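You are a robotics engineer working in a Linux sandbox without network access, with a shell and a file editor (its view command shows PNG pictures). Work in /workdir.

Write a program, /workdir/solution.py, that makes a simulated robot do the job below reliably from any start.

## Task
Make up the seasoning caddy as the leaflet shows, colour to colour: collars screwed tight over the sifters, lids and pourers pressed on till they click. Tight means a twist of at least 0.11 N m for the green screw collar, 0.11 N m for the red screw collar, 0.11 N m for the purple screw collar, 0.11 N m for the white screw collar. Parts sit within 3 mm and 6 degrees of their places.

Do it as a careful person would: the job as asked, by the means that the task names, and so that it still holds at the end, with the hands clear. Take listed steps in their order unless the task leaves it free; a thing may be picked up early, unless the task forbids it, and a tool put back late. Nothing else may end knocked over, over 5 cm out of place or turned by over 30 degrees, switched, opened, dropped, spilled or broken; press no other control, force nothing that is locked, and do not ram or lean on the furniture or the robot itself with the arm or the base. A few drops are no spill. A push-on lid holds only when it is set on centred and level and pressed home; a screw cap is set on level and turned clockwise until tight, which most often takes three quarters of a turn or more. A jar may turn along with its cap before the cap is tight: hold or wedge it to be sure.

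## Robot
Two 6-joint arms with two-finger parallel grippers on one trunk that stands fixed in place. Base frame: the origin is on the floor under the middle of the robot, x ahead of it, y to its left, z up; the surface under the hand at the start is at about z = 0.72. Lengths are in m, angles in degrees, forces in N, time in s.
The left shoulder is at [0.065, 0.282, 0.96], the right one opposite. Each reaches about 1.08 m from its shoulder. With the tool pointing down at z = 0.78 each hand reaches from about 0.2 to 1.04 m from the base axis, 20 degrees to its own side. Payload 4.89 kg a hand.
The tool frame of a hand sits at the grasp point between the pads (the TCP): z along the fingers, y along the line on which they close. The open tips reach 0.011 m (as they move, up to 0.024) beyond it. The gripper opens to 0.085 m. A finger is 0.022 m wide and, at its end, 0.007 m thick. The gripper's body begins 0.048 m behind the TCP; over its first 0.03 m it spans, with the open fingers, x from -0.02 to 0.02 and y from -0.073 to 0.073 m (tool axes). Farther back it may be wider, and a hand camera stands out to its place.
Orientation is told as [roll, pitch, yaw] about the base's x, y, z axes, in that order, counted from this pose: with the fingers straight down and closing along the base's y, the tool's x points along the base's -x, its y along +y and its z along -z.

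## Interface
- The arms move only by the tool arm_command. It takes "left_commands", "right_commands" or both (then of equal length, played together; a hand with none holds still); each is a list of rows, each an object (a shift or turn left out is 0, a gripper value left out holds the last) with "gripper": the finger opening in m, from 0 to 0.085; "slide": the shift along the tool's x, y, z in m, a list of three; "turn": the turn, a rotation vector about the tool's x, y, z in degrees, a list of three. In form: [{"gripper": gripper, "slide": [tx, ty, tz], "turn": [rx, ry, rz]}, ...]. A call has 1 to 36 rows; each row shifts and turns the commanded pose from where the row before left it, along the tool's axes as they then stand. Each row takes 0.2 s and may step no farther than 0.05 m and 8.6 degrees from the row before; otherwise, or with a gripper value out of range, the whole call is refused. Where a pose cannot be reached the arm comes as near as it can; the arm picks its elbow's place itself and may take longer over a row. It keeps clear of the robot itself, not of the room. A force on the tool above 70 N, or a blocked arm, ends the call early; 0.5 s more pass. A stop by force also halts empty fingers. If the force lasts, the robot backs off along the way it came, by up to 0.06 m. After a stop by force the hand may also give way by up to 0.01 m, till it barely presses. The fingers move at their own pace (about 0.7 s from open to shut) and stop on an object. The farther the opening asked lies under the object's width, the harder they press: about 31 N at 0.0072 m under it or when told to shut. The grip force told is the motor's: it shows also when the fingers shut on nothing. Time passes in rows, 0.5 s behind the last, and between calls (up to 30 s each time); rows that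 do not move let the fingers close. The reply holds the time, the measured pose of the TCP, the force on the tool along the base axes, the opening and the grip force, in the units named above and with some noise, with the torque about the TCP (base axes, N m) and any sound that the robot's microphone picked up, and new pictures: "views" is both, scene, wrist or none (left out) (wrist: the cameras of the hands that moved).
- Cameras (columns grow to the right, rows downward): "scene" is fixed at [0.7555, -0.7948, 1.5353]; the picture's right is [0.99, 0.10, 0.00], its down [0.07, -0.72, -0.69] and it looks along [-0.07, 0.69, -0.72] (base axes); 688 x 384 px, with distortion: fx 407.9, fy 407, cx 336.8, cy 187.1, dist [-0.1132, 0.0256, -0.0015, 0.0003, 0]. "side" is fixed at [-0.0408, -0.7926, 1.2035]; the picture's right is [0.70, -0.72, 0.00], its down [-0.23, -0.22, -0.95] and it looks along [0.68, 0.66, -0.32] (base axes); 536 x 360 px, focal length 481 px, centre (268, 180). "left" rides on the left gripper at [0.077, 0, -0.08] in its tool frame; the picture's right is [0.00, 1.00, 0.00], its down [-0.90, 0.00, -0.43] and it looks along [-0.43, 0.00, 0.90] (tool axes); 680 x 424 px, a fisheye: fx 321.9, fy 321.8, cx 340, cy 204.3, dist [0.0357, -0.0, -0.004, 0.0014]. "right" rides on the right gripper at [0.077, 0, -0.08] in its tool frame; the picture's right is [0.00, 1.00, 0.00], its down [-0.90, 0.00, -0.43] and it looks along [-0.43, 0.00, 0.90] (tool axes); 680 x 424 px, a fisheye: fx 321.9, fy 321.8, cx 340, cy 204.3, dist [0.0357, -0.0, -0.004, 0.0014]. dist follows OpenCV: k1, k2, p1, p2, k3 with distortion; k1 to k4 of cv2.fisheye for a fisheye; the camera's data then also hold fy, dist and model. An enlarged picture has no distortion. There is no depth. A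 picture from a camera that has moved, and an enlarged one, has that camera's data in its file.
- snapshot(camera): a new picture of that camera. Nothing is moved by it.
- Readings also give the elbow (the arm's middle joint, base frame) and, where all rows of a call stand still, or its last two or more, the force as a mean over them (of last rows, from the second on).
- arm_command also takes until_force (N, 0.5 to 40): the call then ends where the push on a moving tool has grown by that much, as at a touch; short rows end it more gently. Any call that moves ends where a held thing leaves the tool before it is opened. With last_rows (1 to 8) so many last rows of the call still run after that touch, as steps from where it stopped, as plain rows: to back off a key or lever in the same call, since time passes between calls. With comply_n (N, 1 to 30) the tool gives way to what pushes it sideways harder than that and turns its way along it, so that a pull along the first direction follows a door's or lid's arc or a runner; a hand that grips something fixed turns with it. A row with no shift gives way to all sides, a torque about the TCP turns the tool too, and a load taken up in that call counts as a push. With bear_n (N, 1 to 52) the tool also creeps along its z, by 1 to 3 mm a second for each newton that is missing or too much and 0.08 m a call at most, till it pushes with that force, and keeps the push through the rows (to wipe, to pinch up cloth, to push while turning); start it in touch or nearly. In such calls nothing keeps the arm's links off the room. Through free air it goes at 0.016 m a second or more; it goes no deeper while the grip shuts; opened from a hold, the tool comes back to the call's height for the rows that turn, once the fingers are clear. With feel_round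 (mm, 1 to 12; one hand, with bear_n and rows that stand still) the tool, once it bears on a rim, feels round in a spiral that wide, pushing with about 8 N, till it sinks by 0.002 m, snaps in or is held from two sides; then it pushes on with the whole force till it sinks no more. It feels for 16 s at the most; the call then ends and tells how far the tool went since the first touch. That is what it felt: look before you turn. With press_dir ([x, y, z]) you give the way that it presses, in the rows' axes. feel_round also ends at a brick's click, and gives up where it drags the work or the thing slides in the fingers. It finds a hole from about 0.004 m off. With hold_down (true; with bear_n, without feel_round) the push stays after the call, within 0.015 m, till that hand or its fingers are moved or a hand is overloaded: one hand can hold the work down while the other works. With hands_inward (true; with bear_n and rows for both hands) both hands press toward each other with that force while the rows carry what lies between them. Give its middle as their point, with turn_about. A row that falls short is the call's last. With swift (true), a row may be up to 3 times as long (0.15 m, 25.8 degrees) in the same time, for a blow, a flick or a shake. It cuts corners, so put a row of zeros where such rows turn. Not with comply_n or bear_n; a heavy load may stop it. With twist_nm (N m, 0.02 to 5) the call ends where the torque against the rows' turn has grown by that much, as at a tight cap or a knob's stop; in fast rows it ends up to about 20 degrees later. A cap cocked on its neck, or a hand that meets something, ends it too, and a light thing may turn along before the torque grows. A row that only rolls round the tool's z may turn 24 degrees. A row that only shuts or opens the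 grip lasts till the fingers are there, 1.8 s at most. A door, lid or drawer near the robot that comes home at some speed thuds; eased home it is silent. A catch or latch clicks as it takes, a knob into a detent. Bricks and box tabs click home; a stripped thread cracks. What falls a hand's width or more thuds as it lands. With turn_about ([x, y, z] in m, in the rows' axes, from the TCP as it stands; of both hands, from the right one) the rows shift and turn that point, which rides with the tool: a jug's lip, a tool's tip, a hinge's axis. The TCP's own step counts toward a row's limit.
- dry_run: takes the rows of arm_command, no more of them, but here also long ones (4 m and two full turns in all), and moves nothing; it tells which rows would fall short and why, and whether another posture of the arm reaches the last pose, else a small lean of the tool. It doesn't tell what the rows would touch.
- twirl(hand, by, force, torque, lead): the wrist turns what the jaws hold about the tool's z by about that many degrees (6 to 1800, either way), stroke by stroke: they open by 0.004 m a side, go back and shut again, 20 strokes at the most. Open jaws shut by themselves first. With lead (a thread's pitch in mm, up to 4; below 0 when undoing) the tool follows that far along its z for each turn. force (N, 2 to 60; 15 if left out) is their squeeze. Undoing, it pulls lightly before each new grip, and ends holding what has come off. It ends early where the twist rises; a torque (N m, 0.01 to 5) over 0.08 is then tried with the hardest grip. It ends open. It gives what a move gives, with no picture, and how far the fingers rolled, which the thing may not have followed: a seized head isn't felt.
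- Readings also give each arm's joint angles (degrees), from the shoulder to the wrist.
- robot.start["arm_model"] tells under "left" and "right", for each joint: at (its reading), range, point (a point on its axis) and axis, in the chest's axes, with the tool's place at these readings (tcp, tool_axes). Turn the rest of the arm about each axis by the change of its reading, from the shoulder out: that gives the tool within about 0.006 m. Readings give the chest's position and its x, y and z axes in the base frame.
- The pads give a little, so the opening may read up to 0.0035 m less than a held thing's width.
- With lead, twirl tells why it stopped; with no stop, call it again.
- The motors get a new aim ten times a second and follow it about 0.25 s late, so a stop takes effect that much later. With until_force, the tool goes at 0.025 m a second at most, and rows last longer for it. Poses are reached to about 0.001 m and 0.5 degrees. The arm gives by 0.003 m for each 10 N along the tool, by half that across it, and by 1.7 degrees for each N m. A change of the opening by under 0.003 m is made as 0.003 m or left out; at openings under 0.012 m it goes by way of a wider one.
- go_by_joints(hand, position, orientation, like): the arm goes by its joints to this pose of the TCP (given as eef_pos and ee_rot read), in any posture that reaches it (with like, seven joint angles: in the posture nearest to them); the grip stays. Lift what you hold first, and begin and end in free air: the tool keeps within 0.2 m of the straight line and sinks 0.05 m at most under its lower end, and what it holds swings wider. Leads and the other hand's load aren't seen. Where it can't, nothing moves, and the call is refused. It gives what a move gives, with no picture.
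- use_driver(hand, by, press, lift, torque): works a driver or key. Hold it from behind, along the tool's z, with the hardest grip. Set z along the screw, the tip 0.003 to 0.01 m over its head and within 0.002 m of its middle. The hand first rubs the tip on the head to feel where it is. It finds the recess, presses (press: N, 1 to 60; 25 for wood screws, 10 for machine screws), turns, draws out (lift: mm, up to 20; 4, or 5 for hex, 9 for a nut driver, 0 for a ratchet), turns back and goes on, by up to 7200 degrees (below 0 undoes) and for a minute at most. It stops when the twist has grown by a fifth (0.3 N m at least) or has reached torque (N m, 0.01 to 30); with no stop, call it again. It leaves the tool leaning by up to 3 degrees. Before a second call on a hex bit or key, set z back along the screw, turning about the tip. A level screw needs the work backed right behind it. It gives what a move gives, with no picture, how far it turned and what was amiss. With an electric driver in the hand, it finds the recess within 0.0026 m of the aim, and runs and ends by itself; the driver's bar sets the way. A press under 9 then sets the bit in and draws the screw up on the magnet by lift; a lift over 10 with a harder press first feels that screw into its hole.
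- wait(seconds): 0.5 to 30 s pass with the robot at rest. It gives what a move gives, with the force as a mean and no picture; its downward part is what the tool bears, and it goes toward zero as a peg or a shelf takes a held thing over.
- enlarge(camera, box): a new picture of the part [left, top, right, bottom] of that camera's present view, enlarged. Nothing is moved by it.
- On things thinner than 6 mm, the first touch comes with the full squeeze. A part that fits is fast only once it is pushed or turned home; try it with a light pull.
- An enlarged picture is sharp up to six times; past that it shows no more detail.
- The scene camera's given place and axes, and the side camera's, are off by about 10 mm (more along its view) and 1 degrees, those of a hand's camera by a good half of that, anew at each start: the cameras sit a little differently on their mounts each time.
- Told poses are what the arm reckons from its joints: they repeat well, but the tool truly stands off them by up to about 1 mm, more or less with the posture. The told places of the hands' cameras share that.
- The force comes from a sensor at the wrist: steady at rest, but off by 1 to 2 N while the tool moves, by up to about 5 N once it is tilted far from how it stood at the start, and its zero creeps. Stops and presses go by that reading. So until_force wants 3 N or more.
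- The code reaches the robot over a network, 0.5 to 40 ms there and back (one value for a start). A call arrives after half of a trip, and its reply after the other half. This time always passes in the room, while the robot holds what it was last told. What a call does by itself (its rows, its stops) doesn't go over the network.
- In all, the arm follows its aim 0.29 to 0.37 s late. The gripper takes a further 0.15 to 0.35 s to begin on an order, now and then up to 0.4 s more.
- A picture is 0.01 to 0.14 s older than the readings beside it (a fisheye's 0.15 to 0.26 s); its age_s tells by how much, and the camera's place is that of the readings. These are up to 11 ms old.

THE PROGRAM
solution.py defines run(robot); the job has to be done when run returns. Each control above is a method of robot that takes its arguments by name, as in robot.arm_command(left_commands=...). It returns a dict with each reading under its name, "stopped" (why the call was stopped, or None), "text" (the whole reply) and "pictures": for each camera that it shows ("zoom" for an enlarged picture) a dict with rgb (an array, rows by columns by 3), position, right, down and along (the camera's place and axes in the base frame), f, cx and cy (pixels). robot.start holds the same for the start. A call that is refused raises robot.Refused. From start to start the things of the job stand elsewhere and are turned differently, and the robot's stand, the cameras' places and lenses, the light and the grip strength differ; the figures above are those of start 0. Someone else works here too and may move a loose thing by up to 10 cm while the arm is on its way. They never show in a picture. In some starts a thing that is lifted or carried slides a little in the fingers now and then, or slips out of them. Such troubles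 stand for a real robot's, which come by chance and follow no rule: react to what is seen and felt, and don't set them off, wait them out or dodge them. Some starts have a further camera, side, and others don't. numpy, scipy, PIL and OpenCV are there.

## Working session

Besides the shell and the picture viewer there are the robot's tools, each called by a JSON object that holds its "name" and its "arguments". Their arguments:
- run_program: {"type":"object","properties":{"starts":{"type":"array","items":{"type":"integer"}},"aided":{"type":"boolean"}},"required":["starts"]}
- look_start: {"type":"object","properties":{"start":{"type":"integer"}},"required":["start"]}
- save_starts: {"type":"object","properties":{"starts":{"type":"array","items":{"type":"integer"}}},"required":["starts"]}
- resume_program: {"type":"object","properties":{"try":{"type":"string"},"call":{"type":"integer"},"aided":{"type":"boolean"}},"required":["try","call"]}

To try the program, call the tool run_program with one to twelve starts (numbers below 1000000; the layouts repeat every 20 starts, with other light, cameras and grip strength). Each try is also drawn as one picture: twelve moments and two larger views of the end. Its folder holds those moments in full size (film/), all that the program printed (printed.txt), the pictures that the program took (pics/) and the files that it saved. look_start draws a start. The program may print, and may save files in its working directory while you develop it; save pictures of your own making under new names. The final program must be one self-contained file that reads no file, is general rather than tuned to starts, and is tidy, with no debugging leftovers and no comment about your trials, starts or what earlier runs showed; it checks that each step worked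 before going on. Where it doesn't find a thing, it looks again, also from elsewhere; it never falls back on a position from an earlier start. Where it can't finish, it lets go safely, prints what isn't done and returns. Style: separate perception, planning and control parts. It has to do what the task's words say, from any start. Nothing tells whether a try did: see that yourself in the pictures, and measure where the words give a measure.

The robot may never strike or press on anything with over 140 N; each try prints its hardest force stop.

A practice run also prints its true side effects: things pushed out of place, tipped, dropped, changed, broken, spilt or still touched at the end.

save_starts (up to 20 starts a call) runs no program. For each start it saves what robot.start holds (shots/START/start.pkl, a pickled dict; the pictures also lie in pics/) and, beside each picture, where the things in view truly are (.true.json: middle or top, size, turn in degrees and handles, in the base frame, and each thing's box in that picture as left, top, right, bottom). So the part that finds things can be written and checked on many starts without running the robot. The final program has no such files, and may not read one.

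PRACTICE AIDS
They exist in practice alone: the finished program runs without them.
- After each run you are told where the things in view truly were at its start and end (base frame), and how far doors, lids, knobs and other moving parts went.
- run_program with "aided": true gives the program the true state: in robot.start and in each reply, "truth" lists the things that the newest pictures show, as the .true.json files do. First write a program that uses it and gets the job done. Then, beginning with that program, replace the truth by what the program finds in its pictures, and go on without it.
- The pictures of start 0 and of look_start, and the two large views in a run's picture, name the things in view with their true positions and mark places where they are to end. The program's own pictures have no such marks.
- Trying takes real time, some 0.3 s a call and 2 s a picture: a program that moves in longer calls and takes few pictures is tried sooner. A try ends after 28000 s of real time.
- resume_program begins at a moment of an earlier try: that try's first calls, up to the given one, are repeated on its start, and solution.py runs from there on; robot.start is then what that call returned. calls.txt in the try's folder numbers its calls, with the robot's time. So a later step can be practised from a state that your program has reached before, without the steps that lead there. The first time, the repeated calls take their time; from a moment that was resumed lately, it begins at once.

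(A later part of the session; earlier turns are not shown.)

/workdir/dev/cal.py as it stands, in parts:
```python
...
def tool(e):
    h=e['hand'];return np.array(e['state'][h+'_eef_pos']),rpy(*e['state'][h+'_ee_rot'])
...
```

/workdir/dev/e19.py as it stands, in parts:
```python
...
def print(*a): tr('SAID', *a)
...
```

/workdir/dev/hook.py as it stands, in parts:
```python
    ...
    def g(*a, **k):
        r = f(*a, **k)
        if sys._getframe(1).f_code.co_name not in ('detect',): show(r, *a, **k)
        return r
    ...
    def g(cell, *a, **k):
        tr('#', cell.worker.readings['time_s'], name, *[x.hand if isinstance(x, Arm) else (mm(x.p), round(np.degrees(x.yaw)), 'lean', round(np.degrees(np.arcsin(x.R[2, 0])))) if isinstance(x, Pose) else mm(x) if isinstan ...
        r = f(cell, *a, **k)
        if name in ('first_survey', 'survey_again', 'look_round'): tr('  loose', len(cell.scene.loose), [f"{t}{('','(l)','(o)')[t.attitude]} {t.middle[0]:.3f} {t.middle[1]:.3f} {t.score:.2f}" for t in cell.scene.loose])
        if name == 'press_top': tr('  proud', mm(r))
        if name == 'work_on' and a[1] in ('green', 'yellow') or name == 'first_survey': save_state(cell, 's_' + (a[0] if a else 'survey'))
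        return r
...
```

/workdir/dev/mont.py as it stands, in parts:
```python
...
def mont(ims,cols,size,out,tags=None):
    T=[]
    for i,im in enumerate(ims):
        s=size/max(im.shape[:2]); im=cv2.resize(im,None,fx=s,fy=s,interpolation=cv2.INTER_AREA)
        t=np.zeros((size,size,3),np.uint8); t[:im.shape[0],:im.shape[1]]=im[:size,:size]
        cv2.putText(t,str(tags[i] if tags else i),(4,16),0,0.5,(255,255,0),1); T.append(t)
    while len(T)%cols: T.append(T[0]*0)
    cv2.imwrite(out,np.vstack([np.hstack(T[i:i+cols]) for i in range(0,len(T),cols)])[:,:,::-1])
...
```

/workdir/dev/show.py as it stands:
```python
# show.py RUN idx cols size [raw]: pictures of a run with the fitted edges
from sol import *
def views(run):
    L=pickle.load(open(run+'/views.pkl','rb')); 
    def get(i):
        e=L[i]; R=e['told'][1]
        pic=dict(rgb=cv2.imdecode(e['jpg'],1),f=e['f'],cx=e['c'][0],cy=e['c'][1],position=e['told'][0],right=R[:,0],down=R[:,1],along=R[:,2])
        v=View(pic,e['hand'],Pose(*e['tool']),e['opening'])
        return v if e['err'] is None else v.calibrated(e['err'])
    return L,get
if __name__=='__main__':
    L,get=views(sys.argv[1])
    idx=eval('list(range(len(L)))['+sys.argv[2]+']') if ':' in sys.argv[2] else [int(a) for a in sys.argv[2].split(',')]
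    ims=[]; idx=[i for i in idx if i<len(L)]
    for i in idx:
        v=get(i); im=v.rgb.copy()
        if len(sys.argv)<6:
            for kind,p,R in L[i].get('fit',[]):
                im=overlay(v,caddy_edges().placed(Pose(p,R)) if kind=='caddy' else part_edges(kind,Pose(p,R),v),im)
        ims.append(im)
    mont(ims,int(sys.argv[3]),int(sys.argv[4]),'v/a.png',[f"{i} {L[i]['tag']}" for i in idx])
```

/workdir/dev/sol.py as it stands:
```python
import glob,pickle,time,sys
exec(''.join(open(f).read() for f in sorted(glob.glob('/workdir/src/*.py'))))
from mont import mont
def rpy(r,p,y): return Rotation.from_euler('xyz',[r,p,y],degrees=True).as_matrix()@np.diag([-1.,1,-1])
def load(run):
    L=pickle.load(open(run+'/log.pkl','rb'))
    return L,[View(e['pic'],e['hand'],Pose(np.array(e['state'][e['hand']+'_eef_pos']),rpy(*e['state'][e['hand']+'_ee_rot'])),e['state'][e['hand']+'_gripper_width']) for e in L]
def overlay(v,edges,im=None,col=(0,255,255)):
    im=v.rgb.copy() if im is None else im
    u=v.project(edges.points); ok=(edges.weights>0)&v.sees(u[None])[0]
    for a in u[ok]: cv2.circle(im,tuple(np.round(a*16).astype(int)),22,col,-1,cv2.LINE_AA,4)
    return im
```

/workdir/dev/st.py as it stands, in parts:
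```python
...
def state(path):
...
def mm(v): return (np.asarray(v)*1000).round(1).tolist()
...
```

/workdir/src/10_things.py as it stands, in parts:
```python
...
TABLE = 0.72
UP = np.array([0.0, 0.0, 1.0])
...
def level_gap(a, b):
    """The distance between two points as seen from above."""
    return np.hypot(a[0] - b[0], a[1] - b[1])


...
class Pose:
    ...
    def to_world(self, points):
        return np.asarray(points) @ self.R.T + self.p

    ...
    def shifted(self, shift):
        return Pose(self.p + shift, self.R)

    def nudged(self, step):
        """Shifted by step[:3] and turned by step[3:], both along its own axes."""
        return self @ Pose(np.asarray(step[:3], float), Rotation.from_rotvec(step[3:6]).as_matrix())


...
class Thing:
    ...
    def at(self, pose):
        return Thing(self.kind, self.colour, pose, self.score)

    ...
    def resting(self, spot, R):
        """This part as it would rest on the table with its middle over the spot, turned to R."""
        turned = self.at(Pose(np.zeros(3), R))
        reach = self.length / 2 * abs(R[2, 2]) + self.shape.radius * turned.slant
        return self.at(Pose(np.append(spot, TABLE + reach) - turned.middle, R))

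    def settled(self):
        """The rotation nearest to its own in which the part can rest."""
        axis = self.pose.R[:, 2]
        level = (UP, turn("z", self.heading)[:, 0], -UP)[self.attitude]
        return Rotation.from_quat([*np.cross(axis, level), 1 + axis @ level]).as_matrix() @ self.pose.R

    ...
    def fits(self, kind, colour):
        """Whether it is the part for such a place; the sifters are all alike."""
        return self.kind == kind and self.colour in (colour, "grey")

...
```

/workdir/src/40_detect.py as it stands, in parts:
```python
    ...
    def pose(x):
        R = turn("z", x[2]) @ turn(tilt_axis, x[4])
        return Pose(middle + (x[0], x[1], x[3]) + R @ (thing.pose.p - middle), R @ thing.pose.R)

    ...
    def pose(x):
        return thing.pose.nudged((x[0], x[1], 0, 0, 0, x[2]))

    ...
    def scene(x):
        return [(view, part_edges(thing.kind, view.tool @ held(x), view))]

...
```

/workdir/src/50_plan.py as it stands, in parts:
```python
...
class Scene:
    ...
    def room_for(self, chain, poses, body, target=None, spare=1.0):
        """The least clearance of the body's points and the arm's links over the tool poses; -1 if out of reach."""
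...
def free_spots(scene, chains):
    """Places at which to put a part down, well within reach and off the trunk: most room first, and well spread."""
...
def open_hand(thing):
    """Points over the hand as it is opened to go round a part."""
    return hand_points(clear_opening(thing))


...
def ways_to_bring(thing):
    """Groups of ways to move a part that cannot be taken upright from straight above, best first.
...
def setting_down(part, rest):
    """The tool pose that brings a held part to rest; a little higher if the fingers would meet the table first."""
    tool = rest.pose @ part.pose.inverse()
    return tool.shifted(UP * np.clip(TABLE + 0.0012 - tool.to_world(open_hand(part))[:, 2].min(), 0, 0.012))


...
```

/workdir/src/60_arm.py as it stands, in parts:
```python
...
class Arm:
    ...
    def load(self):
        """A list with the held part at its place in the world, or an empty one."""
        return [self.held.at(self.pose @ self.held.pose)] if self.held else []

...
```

```bash
cd /workdir; export PYTHONPATH=$PYTHONPATH:dev; cat > dev/t47.py <<'E'
from st import *
def ways(scene,chains,t):
    out=[]
    for gi,ws in enumerate(ways_to_bring(t)):
        for grasps,pitch in ws:
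            b=open_hand(t)
            out.append((gi,[round(1000*max(min(scene.room_for(ch,[g.shifted(UP*r) for r in (0.1,0.06,0.025,0)],b,t.middle), 1 if g.to_world(b)[:,2].min()>TABLE+0.001 else -0.5) for g in grasps)) for ch in chains.values()]))
    return out
if __name__=='__main__':
  for r,f in (('15','pourer_yellow'),('19','sifter_green'),('7','pourer_brown'),('18','jar_purple')):
    sc,ch=state(f'runs/039_start{r}/f_{f}.pkl'); k,c=f.split('_'); t=[t for t in sc.loose if t.fits(k,c)][0]
    print(r,t,[(str(x),mm(x.middle-t.middle)[:2]) for x in sc.loose if level_gap(x.middle,t.middle)<0.15],list(ch)); print(ways(sc,ch,t))
E
python3 dev/t47.py; for s in 11 17; do echo "=== $s"; awk '/FALL.*purple jar/{f=1} f{print} /FAILED/{if(f)exit}' runs/039_start$s/trace.txt | grep -vE "pic .* (caddy|top)" | cut -c1-170 | head -12; ls runs/039_start$s | tr '\n' ' '; done
```

```text
15 yellow pourer [('yellow pourer', [0.0, 0.0]), ('brown cruet', [-23.1, 43.5])] ['right', 'left']
[(0, [-24, -1000]), (0, [-24, -1000]), (1, [-18, -1000]), (2, [-17, -1000]), (2, [-15, -1000])]
19 sifter [('yellow cruet', [-63.1, -23.0]), ('sifter', [0.0, 0.0])] ['right', 'left']
[(0, [-7, -11]), (0, [-6, -6]), (1, [-7, -7]), (1, [5, 5]), (1, [7, 7]), (2, [-5, -5]), (2, [-5, -5]), (2, [-6, -6]), (3, [1, 1]), (3, [3, 3]), (3, [1, 5]), (3, [3, 3]), (3, [1, 4]), (3, [1, 1]), (3, [1, 1]), (3, [1, 1])]
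7 brown pourer [('brown pourer', [0.0, 0.0])] ['right', 'left']
[(0, [2, -1000]), (0, [-1, -1000]), (1, [-3, -1000]), (2, [-3, -1000]), (2, [-1, -1000])]
18 purple jar [('brown pourer', [-42.0, 13.3]), ('purple jar', [0.0, 0.0]), ('green jar', [-36.0, -91.5]), ('purple lid', [-39.2, 125.6])] ['right', 'left']
[(0, [-26, -26]), (0, [-17, -17]), (1, [-5, -5]), (2, [-6, -11]), (2, [-12, -17])]
=== 11
FALL 359.4 purple jar [391.2, 53.7, 929.9] 55
SAID Trying again: let fall.
# 359.4 recover let fall jar purple
# 361.1 look_round purple jar
  loose 18 ['red collar 0.425 0.221 1.04', 'red jar 0.369 0.058 1.34', 'green lid 0.528 0.148 1.50', 'purple lid 0.460 0.099 1.65', 'sifter 0.286 0.051 1.70', 'sifter 0.3
# 371.3 work_on jar purple
# 371.3 survey_again (0.03, 0.08) jar
  loose 18 ['brown pourer(l) 0.628 0.075 0.87', 'brown cruet 0.662 -0.264 1.03', 'yellow pourer(l) 0.726 -0.435 1.10', 'white collar 0.659 -0.026 1.15', 'green jar 0.535 
# 493.1 survey_again (-0.04, -0.07) jar
  loose 18 ['brown pourer(l) 0.629 0.075 0.89', 'brown cruet 0.662 -0.264 0.96', 'yellow pourer(l) 0.726 -0.435 1.07', 'green jar 0.535 -0.288 1.17', 'yellow cruet 0.598 
FAILED ('jar', 'purple') no jar for the purple place is to be seen
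calls.txt f_jar_purple.pkl film film.png pics printed.txt rec_112.jpg rec_132.jpg rec_145.jpg rec_180.jpg rec_198.jpg rec_219.jpg rec_232.jpg rec_235.jpg rec_261.jpg rec_31.jpg rec_34.jpg rec_55.jpg rec_94.jpg s_cruet.pkl s_jar.pkl s_pourer.pkl s_sifter.pkl s_survey.pkl solution.py trace.txt views.pkl === 17
FALL 387.6 purple jar [645.5, -98.2, 931.3] 58
SAID Trying again: let fall.
# 387.6 recover let fall jar purple
# 389.1 look_round purple jar
  loose 18 ['red lid 0.672 -0.139 0.90', 'yellow pourer(l) 0.678 0.012 1.13', 'sifter 0.604 0.057 1.57', 'brown pourer(l) 0.367 -0.103 0.95', 'red lid 0.373 -0.506 1.14',
# 400.5 work_on jar purple
# 400.5 survey_again (0.03, 0.08) jar
  loose 18 ['red lid 0.672 -0.139 0.74', 'brown pourer(l) 0.367 -0.103 0.96', 'yellow pourer(l) 0.678 0.012 1.04', 'brown cruet 0.380 -0.399 1.20', 'red lid 0.372 -0.506 
# 524.1 survey_again (-0.04, -0.07) jar
  loose 18 ['red lid 0.672 -0.139 0.74', 'brown pourer(l) 0.367 -0.103 1.04', 'yellow pourer(l) 0.678 0.012 1.17', 'brown cruet 0.380 -0.399 1.21', 'yellow cruet 0.537 -0
FAILED ('jar', 'purple') no jar for the purple place is to be seen
calls.txt f_jar_green.pkl f_jar_purple.pkl film film.png pics printed.txt rec_102.jpg rec_128.jpg rec_139.jpg rec_31.jpg rec_58.jpg rec_99.jpg s_survey.pkl solution.py trace.txt views.pkl 
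```

```bash
cd /workdir; export PYTHONPATH=$PYTHONPATH:dev; python3 - <<'E'
from st import *
sc,ch=state('runs/039_start15/f_pourer_yellow.pkl'); print([(str(t),mm(t.middle)[:2],round(t.score,2)) for t in sc.loose]); print(list(sc.seated))
ims=[];names=[]
for r,idx in (('11',(55,56,57)),('17',(58,59,60)),('15',(-3,-2,-1))):
    L,get=views('runs/039_start'+r)
    for i in idx: ims.append(get(i).rgb); names.append(f'{r} {i}')
mont(ims,3,450,'v/a.png',names)
E
```

```text
[('yellow pourer', [571.7, -429.7], np.float64(1.22)), ('purple collar', [952.4, 22.6], np.float64(1.01)), ('red collar', [570.3, 17.2], np.float64(1.22)), ('white lid', [560.5, 85.3], np.float64(1.24)), ('white collar', [323.6, 14.5], np.float64(1.28)), ('green collar', [554.6, -54.0], np.float64(1.4)), ('purple lid', [419.4, -186.0], np.float64(1.41)), ('green lid', [463.8, 32.5], np.float64(1.42)), ('red lid', [703.1, -35.7], np.float64(1.47)), ('brown cruet', [548.6, -386.2], np.float64(0.73))]
[('jar', 'white'), ('jar', 'purple'), ('jar', 'red'), ('jar', 'green'), ('sifter', 'white'), ('sifter', 'purple'), ('sifter', 'red'), ('sifter', 'green'), ('cruet', 'brown'), ('cruet', 'yellow'), ('pourer', 'brown')]
```

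View /workdir/v/a.png

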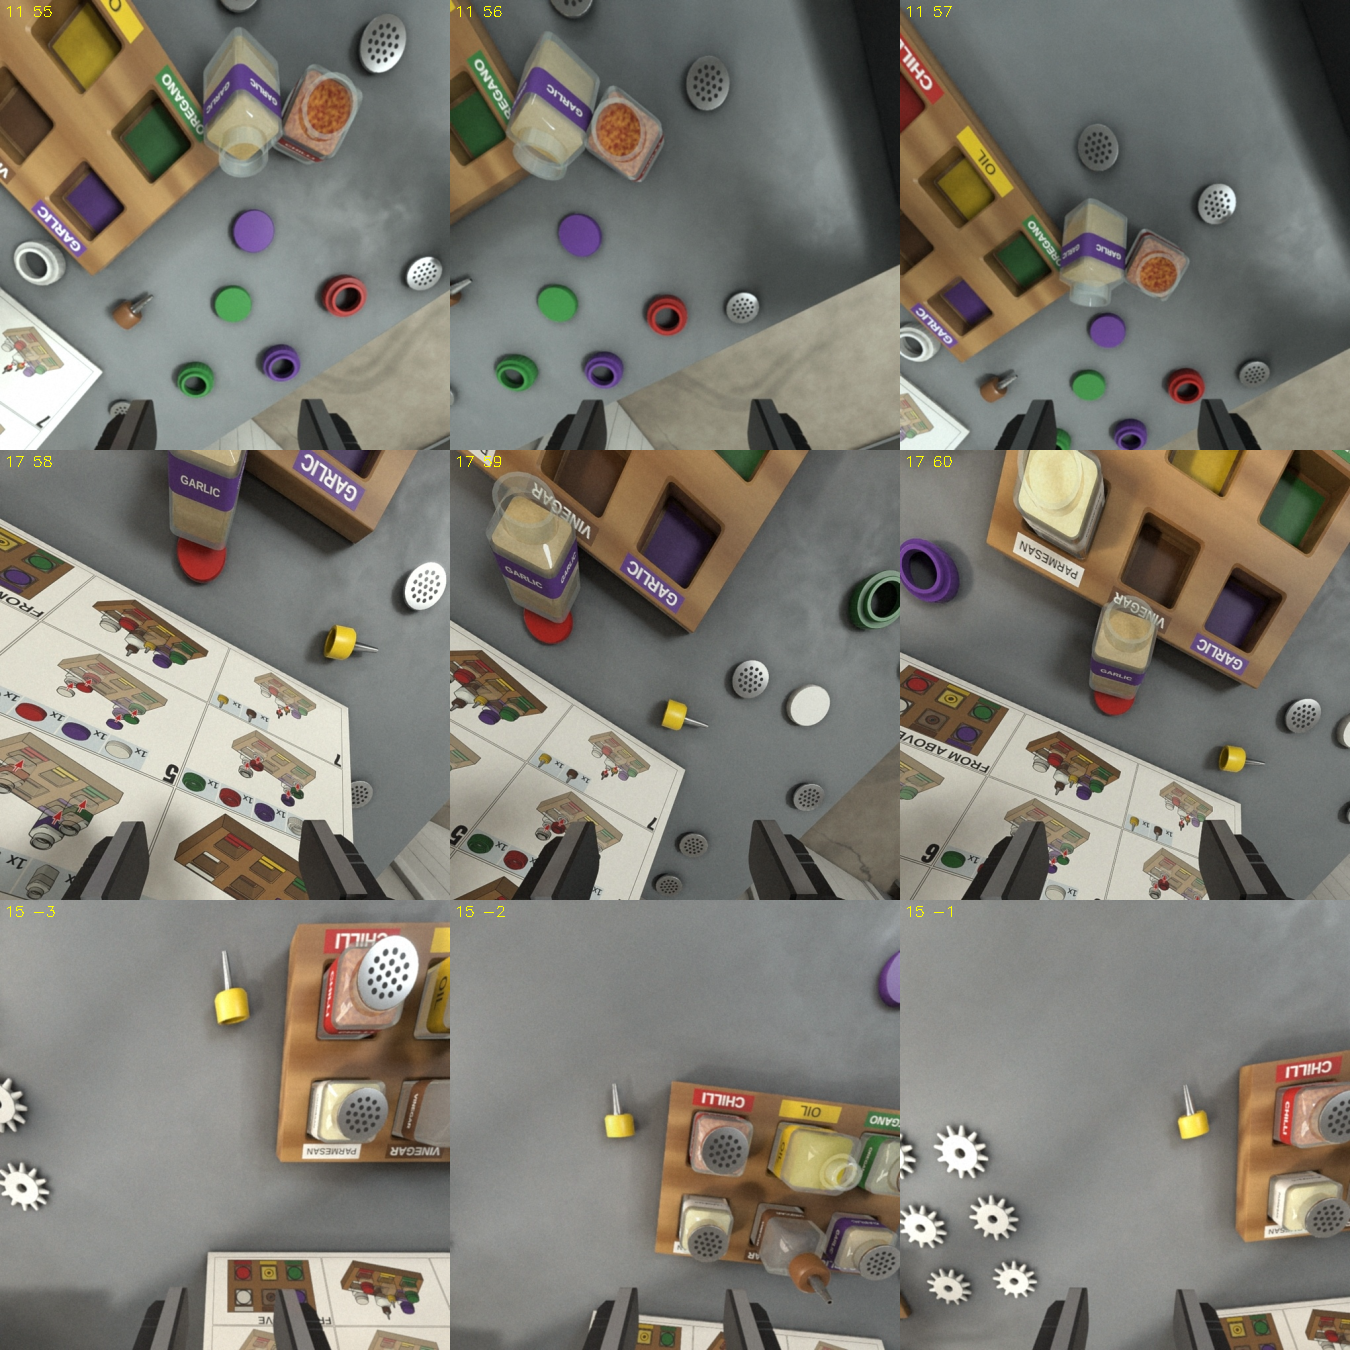

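```bash
cd /workdir; cat src/60_arm.py src/80_seat.py
```

```text
# ======================================================================================================================
# Control: one arm with its hand and camera
# ======================================================================================================================

ROW_SHIFT, ROW_TURN, ROWS_PER_CALL = 0.047, np.radians(8.2), 36
FULL_OPENING = 0.085
CLICK = re.compile("heard:.*(snap|click)")
HOVER = 0.055  # over a part: clear of it, and near enough for a good look


class Setback(Exception):
    """A step did not work out, and may be tried again."""


class Missing(Setback):
    def __init__(self, thing):
        super().__init__(f"the {thing} is not where it was")
        self.thing = thing


class BadHold(Setback):
    """The part has to be put down and taken afresh."""


class CaddyMoved(Setback):
    """The caddy has to be looked for."""


class Blocked(Setback):
    """Something that was not known of is in the hand's way at this point."""

    def __init__(self, reason, point):
        super().__init__(reason)
        self.point = point


class Stuck(Exception):
    """The job cannot go on."""


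def rows_through(poses):
    steps = [a.inverse() @ b for a, b in zip(poses, poses[1:])]
    return [{"slide": step.p.tolist(), "turn": Rotation.from_matrix(step.R).as_rotvec(degrees=True).tolist()}
            for step in steps]


def pose_gap(a, b):
    """The distance and the angle between two poses."""
    return np.linalg.norm(a.p - b.p), Rotation.from_matrix(a.R.T @ b.R).magnitude()


class Arm:
    def __init__(self, robot, hand, readings):
        self.robot, self.hand, self.readings = robot, hand, readings
        chest = Pose(np.array(readings["chest position"]), np.array(readings["chest axes"]).T)
        self.chain = Kinematics(readings["arm_model"][hand], chest)
        self.lens = readings["pictures"][hand]
        self.aim = self.pose  # the commanded pose, from which the rows of a call count
        self.mount_error = None
        self.clicked = False  # whether a click has been heard since this was last reset
        self.held = None  # the part in the fingers, with its pose in the tool frame
        self.held_width = 0.0

    def reading(self, name):
        return np.array(self.readings[f"{self.hand}_{name}"])

    @property
    def pose(self):
        R = Rotation.from_euler("xyz", self.reading("ee_rot"), degrees=True).as_matrix()
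        return Pose(self.reading("eef_pos"), R @ POINTING_DOWN)

    @property
    def opening(self):
        return float(self.reading("gripper_width"))

    @property
    def twist(self):
        """How far the wrist is turned from straight."""
        return self.pose.yaw - self.chain.bearing(self.pose.p)

    def load(self):
        """A list with the held part at its place in the world, or an empty one."""
        return [self.held.at(self.pose @ self.held.pose)] if self.held else []

    def gripping(self):
        """Whether the fingers still have the held part between them."""
        return self.opening > self.held_width - 0.0055

    def body(self):
        """Points over the hand and what it holds, in the tool frame."""
        return np.concatenate([hand_points(self.opening)] + ([self.held.outline()] if self.held else []))

    def ask(self, name, **arguments):
        try:
            reply = getattr(self.robot, name)(**arguments)
        except self.robot.Refused as refusal:
            raise Setback(f"the robot refused a call: {refusal}") from refusal
        self.clicked |= bool(CLICK.search(reply["text"]))
        return reply

    def call(self, name, **arguments):
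        """A call that moves the arm; its readings are kept."""
        reply = self.ask(name, **arguments)
        self.readings.update(reply)
        return reply

    def send(self, rows, **options):
        reply = self.call("arm_command", **{self.hand + "_commands": rows}, **options)
        if reply["stopped"]:
            self.aim = self.pose
        return reply

    def can_follow(self, corners):
        """Whether the robot finds the path within reach and clear of itself."""
        for shift in (0.05, 0.1, 0.2):
            rows = rows_through(sampled(self.chain, [self.aim] + corners, shift, 0.6))
            if len(rows) <= ROWS_PER_CALL:
                return "fall short" not in self.ask("dry_run", **{self.hand + "_commands": rows})["text"]
        return False

    def move(self, target, pace=1.0, corrections=1, **guard):
        """Goes straight to the pose through free air, easing in and out, and checks that it got there."""
        between, length, angle = glide(self.chain, self.aim, target)
        if length < 0.0001 and angle < np.radians(0.1):
            return
        shares = np.linspace(0, 1, int(1.5 * max(length / ROW_SHIFT, angle / ROW_TURN) / pace) + 2)
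        rows = rows_through([between(share ** 2 * (3 - 2 * share)) for share in shares]) + [{}]
        for first in range(0, len(rows), ROWS_PER_CALL):
            stopped = self.send(rows[first:first + ROWS_PER_CALL], **guard)["stopped"]
            if stopped:
                raise Blocked(f"the {self.hand} arm was stopped: {stopped}", self.pose.p)
        distance, angle = pose_gap(self.pose, target)
        self.aim = target.shifted(0.3 * (self.pose.p - target.p))
        if distance > 0.002 or angle > np.radians(0.4):
            self.aim = self.pose
        if distance > 0.003 or angle > np.radians(2):
            if not corrections:
                raise Setback(f"the {self.hand} arm fell short by {distance * 1000:.0f} mm")
            self.move(target, pace, corrections - 1, **guard)

    def rise(self, height):
        """Goes straight up, unless the tool is that high already."""
        if height > self.pose.p[2] + 0.001:
            self.move(self.aim.shifted(UP * (height - self.aim.p[2])), pace=0.6)

    def feel_toward(self, target, force, row=0.004):
        """Goes slowly to the pose, but ends at a touch. Returns whether something was touched."""
        between, length, _ = glide(self.chain, self.aim, target)
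        poses = [between(share) for share in np.linspace(0, 1, min(int(length / row), ROWS_PER_CALL - 2) + 2)]
        self.aim = target
        return bool(self.send(rows_through(poses) + [{}], until_force=force)["stopped"])

    def twirl(self, degrees, torque):
        """Screws what is between the fingers by that much at most. Returns whether the twist rose to the torque."""
        reply = self.call("twirl", hand=self.hand, by=degrees, force=20, torque=torque,
                          lead=float(np.sign(degrees)) * THREAD_PITCH * 1000)
        self.aim = self.pose
        return "rose to the torque" in reply["text"]

    def set_opening(self, opening):
        self.send([{"gripper": float(np.clip(opening, 0, FULL_OPENING))}, {}])

    def close_on(self, thing):
        """Grips a part, which has to stop the fingers at its width."""
        self.held_width = grip_width(thing)
        self.set_opening(self.held_width - 0.009)
        if not self.gripping() or self.opening > self.held_width + 0.002:
            self.set_opening(clear_opening(thing))
            raise Missing(thing)
        grip = self.pose.inverse() @ thing.pose
        self.held = thing.at(grip.shifted((0, -grip.p[1], 0)))

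    def release(self):
        """Opens the fingers just clear of the held part, and returns that as it stands in the world."""
        part, = self.load()
        self.set_opening(clear_opening(part))
        self.held = None
        return part

    def rise_over(self, thing):
        self.rise(thing.outline()[:, 2].max() + HOVER)

    def picture(self, box):
        reply = self.ask("enlarge", camera=self.hand, box=box)
        view = View(reply["pictures"]["zoom"], self.hand, self.pose, self.opening)
        return view if self.mount_error is None else view.calibrated(self.mount_error)

    def look(self, points):
        """An enlarged picture that takes in the points, as far as the camera can see them."""
        local = (self.pose @ CAMERA_IN_TOOL).to_local(points).reshape(-1, 1, 3)
        local[..., 2] = np.maximum(local[..., 2], 0.01)
        lens = self.lens
        matrix = np.array([[lens["f"], 0, lens["cx"]], [0, lens["fy"], lens["cy"]], [0, 0, 1]])
        pixels = cv2.fisheye.projectPoints(local, np.zeros(3), np.zeros(3), matrix, lens["dist"])[0][:, 0]
        size = np.array(lens["rgb"].shape[1::-1])
        low, high = pixels.min(0).clip(0, size), pixels.max(0).clip(0, size)
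        half = np.clip((high - low).max() / 2 + 22, 60, size.min() / 2)
        middle = np.clip((low + high) / 2, half, size - half)
        return self.picture([int(value) for value in (*(middle - half), *(middle + half))])

    def look_below(self):
        """A wide picture of the table straight under the camera."""
        height, width = self.lens["rgb"].shape[:2]
        return self.picture([int(0.23 * width), 0, int(0.77 * width), int(0.54 * height)])


# ======================================================================================================================
# The job: putting the parts in their places
# ======================================================================================================================

TIGHTENING_TORQUE = 0.25  # N m; a good margin over the twist that counts as tight
TWIRL_OPENING = 0.07
TOUCHING_FORCE, LEVELLING_FORCE, PRESSING_FORCE = 4, 8, 35
PUSH_ON = ("lid", "pourer")
LANDINGS = {  # the force of the first touch in its place, and how high over its seat a part may stand then
    "jar": (6, 0.008), "cruet": (6, 0.008), "sifter": (4, 0.0045), "collar": (4, THREAD_TRAVEL + 0.003),
    "lid": (4, 0.0035), "pourer": (4, 0.008)}
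RETOUCHES = [np.zeros(3)] + [0.0007 * turn("z", angle)[:, 0] for angle in np.radians((0, 180, 60, 240, 120, 300))]
PRESSING_OPENINGS = {"sifter": 0.024, "collar": 0.029, "lid": 0.016, "pourer": 0.014}  # fingertips on its flat top


def screwing_hand():
    """Points over the room that the hand sweeps as it screws."""
    points = hand_points(TWIRL_OPENING)
    return np.concatenate([points @ turn("z", angle).T for angle in np.radians((-90, -45, 0, 45, 90))])


def line_up(cell, colour):
    """Brings the held part level and exactly over its place, just short of touching. Returns the pose to end in."""
    arm, scene = cell.worker, cell.scene
    part = arm.held
    goal = scene.place_of(part.kind, colour)
    options = [goal.nudged((0, 0, 0, 0, 0, angle)) @ part.pose.inverse() for angle in fitting_turns(part)]
    tool = cell.choose(arm, options, screwing_hand() if part.kind == "collar" else open_hand(part), goal.p)
    if tool is None:
        raise BadHold(f"no room to set the {part} in its place")
    turned = goal.inverse() @ tool @ part.pose
    rim = TABLE + CADDY_HEIGHT
    if part.kind in BASE_OF:
        rim = scene.seated_thing(BASE_OF[part.kind], colour).outline()[:, 2].max()

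    def tool_at(foot):
        end = scene.place_of(part.kind, colour) @ turned
        return end.shifted(UP * (foot - end.p[2])) @ part.pose.inverse()

    cell.travel(arm, tool_at(max(rim + HOVER, CARRY_HEIGHT + 0.005)))
    track_caddy(scene, arm)
    arm.move(tool_at(rim + HOVER))
    check_hold(arm)
    if part.kind in BASE_OF and not measure_seated(scene, arm, BASE_OF[part.kind], colour):
        cell.done.discard((BASE_OF[part.kind], colour))
        raise BadHold(f"the place for the {part} is not seen clearly")
    arm.move(tool_at(rim + 0.007), pace=0.5)
    check_hold(arm)
    arm.move(tool_at(rim + 0.004))
    return tool_at(scene.place_of(part.kind, colour).p[2])


def lower_into(arm, end):
    """Lowers the held part until it rests in its place. Where it meets the rim, it is tried a hair to the side."""
    force, highest = LANDINGS[arm.held.kind]
    rise = UP * (arm.aim.p[2] - end.p[2])
    for aside in RETOUCHES:
        arm.move(end.shifted(aside + rise))
        if not (arm.feel_toward(end.shifted(aside - UP * 0.004), force, row=0.002) and arm.gripping()):
            break
        if arm.pose.p[2] - end.p[2] < highest:
            return
    raise BadHold(f"the {arm.held} did not go into its place")


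def set_on(cell, colour):
    """Sets the held part on its place, presses it if it is to click, and lets go of it."""
    arm, scene = cell.worker, cell.scene
    kind = arm.held.kind
    arm.clicked = False
    lower_into(arm, line_up(cell, colour))
    scene.seat(kind, colour, arm.load()[0].pose)
    if kind in PUSH_ON:
        arm.feel_toward(arm.aim.shifted(-UP * 0.013), 15, row=0.001)
    part = arm.release()
    if kind != "collar":
        arm.rise_over(part)


def over_seated(cell, kind, colour, body, twist):
    """A tool pose with which to come down on the middle of a seated part's top."""
    thing = cell.scene.seated_thing(kind, colour)
    top = thing.pose.p + UP * (thing.length + fingertip(0.02))
    poses = [hand_pose(top, yaw) for yaw in np.radians(np.arange(0, 360, 20))]
    ranked = roomiest(cell.scene, cell.worker.chain, poses, body, top, twist)
    if not ranked:
        raise Setback(f"no room over the {thing}")
    return ranked[0]


def hover_over(cell, kind, colour, twist):
    arm = cell.worker
    cell.travel(arm, over_seated(cell, kind, colour, arm.body(), twist).shifted(UP * 0.07))
    track_caddy(cell.scene, arm)


def check_seated(cell, kind, colour):
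    """Makes sure by eye that a part is in its place, from other sides too if the first look does not show it."""
    for twist in (None, *np.radians((80, -80, 0))):
        if twist is not None:
            hover_over(cell, kind, colour, twist)
        if measure_seated(cell.scene, cell.worker, kind, colour):
            return
    raise Missing(cell.scene.unseat(kind, colour))


def press_top(cell, kind, colour, force):
    """Presses on a seated part with the fingertips, but only lightly if it stands too high to be in its place.

    Returns how far its top stands above where it should.
    """
    arm = cell.worker
    opening = PRESSING_OPENINGS[kind]
    tool = over_seated(cell, kind, colour, hand_points(opening), arm.twist)
    tool = tool.shifted(UP * (fingertip(opening) - fingertip(0.02)))
    arm.set_opening(opening)
    arm.move(tool.shifted(UP * (arm.pose.p[2] - tool.p[2])))
    arm.move(tool.shifted(UP * 0.022))
    touched = arm.feel_toward(tool.shifted(-UP * 0.005), TOUCHING_FORCE, row=0.002)
    if not touched or arm.pose.p[2] < tool.p[2] - 0.003:
        arm.rise(tool.p[2] + 0.05)
        raise Missing(cell.scene.unseat(kind, colour))
    if force > TOUCHING_FORCE:
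        landed = arm.pose.p[2] - tool.p[2] < LANDINGS[kind][1]
        arm.feel_toward(tool.shifted(-UP * 0.022), force if landed else LEVELLING_FORCE, row=0.001)
    proud = arm.pose.p[2] - tool.p[2]
    arm.rise(tool.p[2] + 0.05)
    return proud


def level_out(cell, kind, colour):
    """Presses on a part that may be cocked in its place. If it still stands high, it is to be set on anew."""
    proud = press_top(cell, kind, colour, PRESSING_FORCE if kind in PUSH_ON else LEVELLING_FORCE)
    if proud > LANDINGS[kind][1]:
        cell.scene.loosen(kind, colour, proud)
        raise Setback(f"the {kind} for the {colour} place sits badly")


def press_home(cell, kind, colour):
    """Presses a lid or pourer harder, with the fingertips, if it has not clicked yet."""
    arm = cell.worker
    check_seated(cell, kind, colour)
    if not arm.clicked:
        proud = press_top(cell, kind, colour, PRESSING_FORCE)
        if not arm.clicked and proud > 0.0005:
            cell.scene.loosen(kind, colour, proud)
            raise Setback(f"the {colour} {kind} did not click")


def round_collar(cell, colour, raised):
    """Brings the open fingers down round a seated collar, upright and with room to screw. Returns the collar."""
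    arm = cell.worker
    collar = cell.scene.seated_thing("collar", colour)
    collar.pose = collar.pose.shifted(UP * raised)
    grasps = roomiest(cell.scene, arm.chain, standing_grasps(collar, 0), screwing_hand(), collar.middle, arm.twist)
    if not grasps:
        raise Setback(f"no room for the fingers round the {collar}")
    arm.set_opening(clear_opening(collar))
    arm.move(grasps[0].shifted(UP * (arm.pose.p[2] - grasps[0].p[2])))
    if arm.feel_toward(grasps[0], 5):
        raise Setback(f"the fingers do not go round the {collar}")
    return collar


def square_up(cell, colour):
    """Turns a jar back by its collar where tightening has left it askew in its pocket."""
    arm = cell.worker
    for _ in range(3):
        skew = jar_skew(cell.scene, arm, colour)
        if skew is None or abs(skew) < np.radians(2):
            return
        arm.close_on(round_collar(cell, colour, 0.0))
        arm.move(Pose(arm.aim.p, turn("z", -skew) @ arm.aim.R), pace=0.1)
        arm.rise_over(arm.release())


def screw_tight(cell, kind, colour):
    """Screws a collar down until the twist is reached and it sits at full depth; else unscrews it for a fresh start."""
    arm = cell.worker
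    proud = THREAD_TRAVEL
    for _ in range(3):
        collar = round_collar(cell, colour, proud)
        tight = arm.twirl(1260, TIGHTENING_TORQUE)
        arm.rise_over(collar)
        proud = press_top(cell, kind, colour, TOUCHING_FORCE)
        if tight and proud < 0.0015:
            check_seated(cell, kind, colour)
            square_up(cell, colour)
            return
    round_collar(cell, colour, proud)
    arm.twirl(-1080, 4 * TIGHTENING_TORQUE)
    arm.set_opening(TWIRL_OPENING)
    cell.scene.loosen(kind, colour, THREAD_TRAVEL)
    raise Setback(f"the {colour} collar did not screw down")


FINISHING = {"jar": check_seated, "sifter": check_seated, "collar": screw_tight,
             "lid": press_home, "cruet": check_seated, "pourer": press_home}
```

```bash
cd /workdir; export PYTHONPATH=$PYTHONPATH:dev; cat > dev/t48.py <<'E'
from st import *
import st
def full(path):
    G=vars(st)
    def back(o):
        if isinstance(o, tuple) and len(o) == 3 and isinstance(o[0], str) and o[0] == '@':
            x = object.__new__(G[o[1]]); x.__dict__.update(back(o[2])); return x
        if isinstance(o, dict): return {k: back(v) for k, v in o.items()}
        if isinstance(o, list): return [back(v) for v in o]
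        if isinstance(o, tuple): return tuple(back(v) for v in o)
        return o
    return back(pickle.load(open(path,'rb')))
if __name__=='__main__':
    S=full('runs/039_start16/f_pourer_brown.pkl'); a=[a for a in S['arms'] if a['hand']=='right'][0]; sc=S['job']['scene']
    part=a['held']; pose=a['aim']; print(mm(pose.p), part.at(pose@part.pose).pose.R[:,2], mm(part.pose.p), part.pose.R[:,2])
    for pitch in (-np.pi/2,0):
        att=part.at(pose.nudged((0,0,0,0,pitch,0))@part.pose).settled()
        sp=free_spots(sc,{a['chain']}); rest=part.resting(sp[0],att); tool=setting_down(part,rest)
        print(len(sp),att[:,2].round(2),'lean',np.degrees(np.arcsin(tool.R[2,0])),tool.R[:,2].round(2),mm(tool.p),mm(tool.to_world(open_hand(part))[:,2].min()))
E
python3 dev/t48.py; python3 dev/show.py runs/039_start16 224,241,242,243 4 400
```

```text
[528.1, -375.4, 761.2] [ 0.92640023  0.0590437  -0.37188231] [13.2, -0.5, 28.7] [-0.83675109  0.03200402 -0.54664738]
6 [0. 0. 1.] lean -56.79861648918741 [ 0.84  0.05 -0.55] [415.0, -398.4, 758.7] 713.9
6 [-0. -0. -1.] lean 56.798616489187395 [-0.84 -0.03  0.55] [448.5, -396.9, 725.7] 562.7
```

View /workdir/v/a.png

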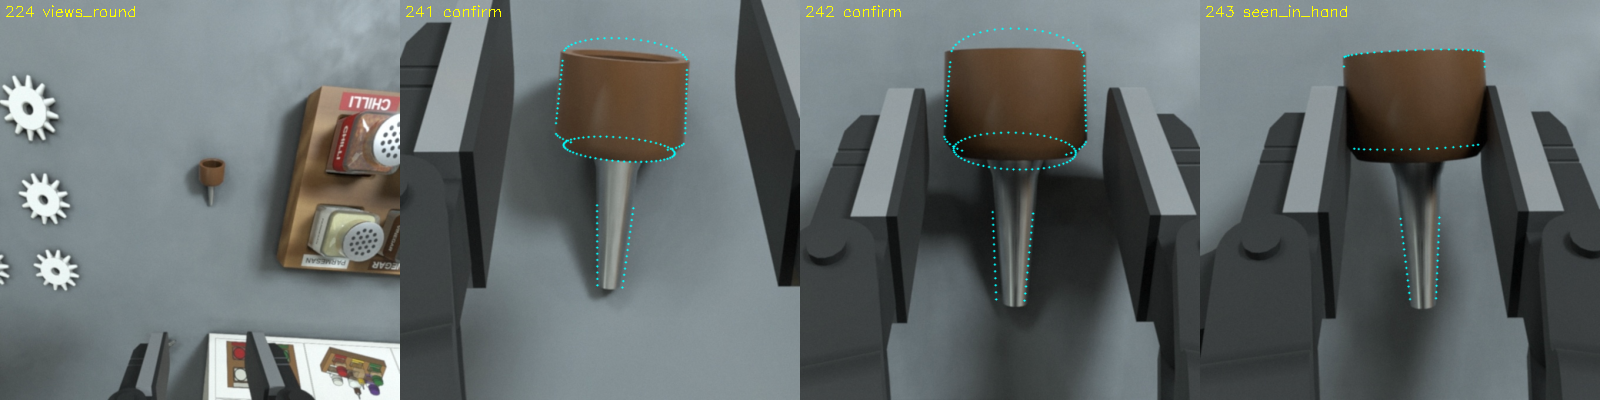

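```bash
cd /workdir; export PYTHONPATH=$PYTHONPATH:dev; python3 dev/show.py runs/039_start19 118,119,124,134 4 400; grep -h "take .* sifter" runs/03[2-9]_start*/trace.txt | sed -E "s/.*, ([0-9.]+)\], -?[0-9]+, 'lean', (-?[0-9]+).*/\2/" | sort | uniq -c; grep -h -A3 "take .* sifter.*'lean', 0" runs/0[23]*_start*/trace.txt | grep "table sifter.*731.0" | wc -l;  grep -A4 "take .* sifter.*'lean', -\?\(0\|15\|30\|42\))" runs/0[23]*_start*/trace.txt | grep -A2 "table sifter.*731.0" | cut -c1-190 | grep -v 039_start19 | head -40
```

```text
      1 -15
      1 -23
      1 -28
      1 -30
      1 -35
      1 -7
     19 -8
      1 -9
    168 0
      8 15
      1 3
      1 5
     12 55
0
--
--
--
--
--
```

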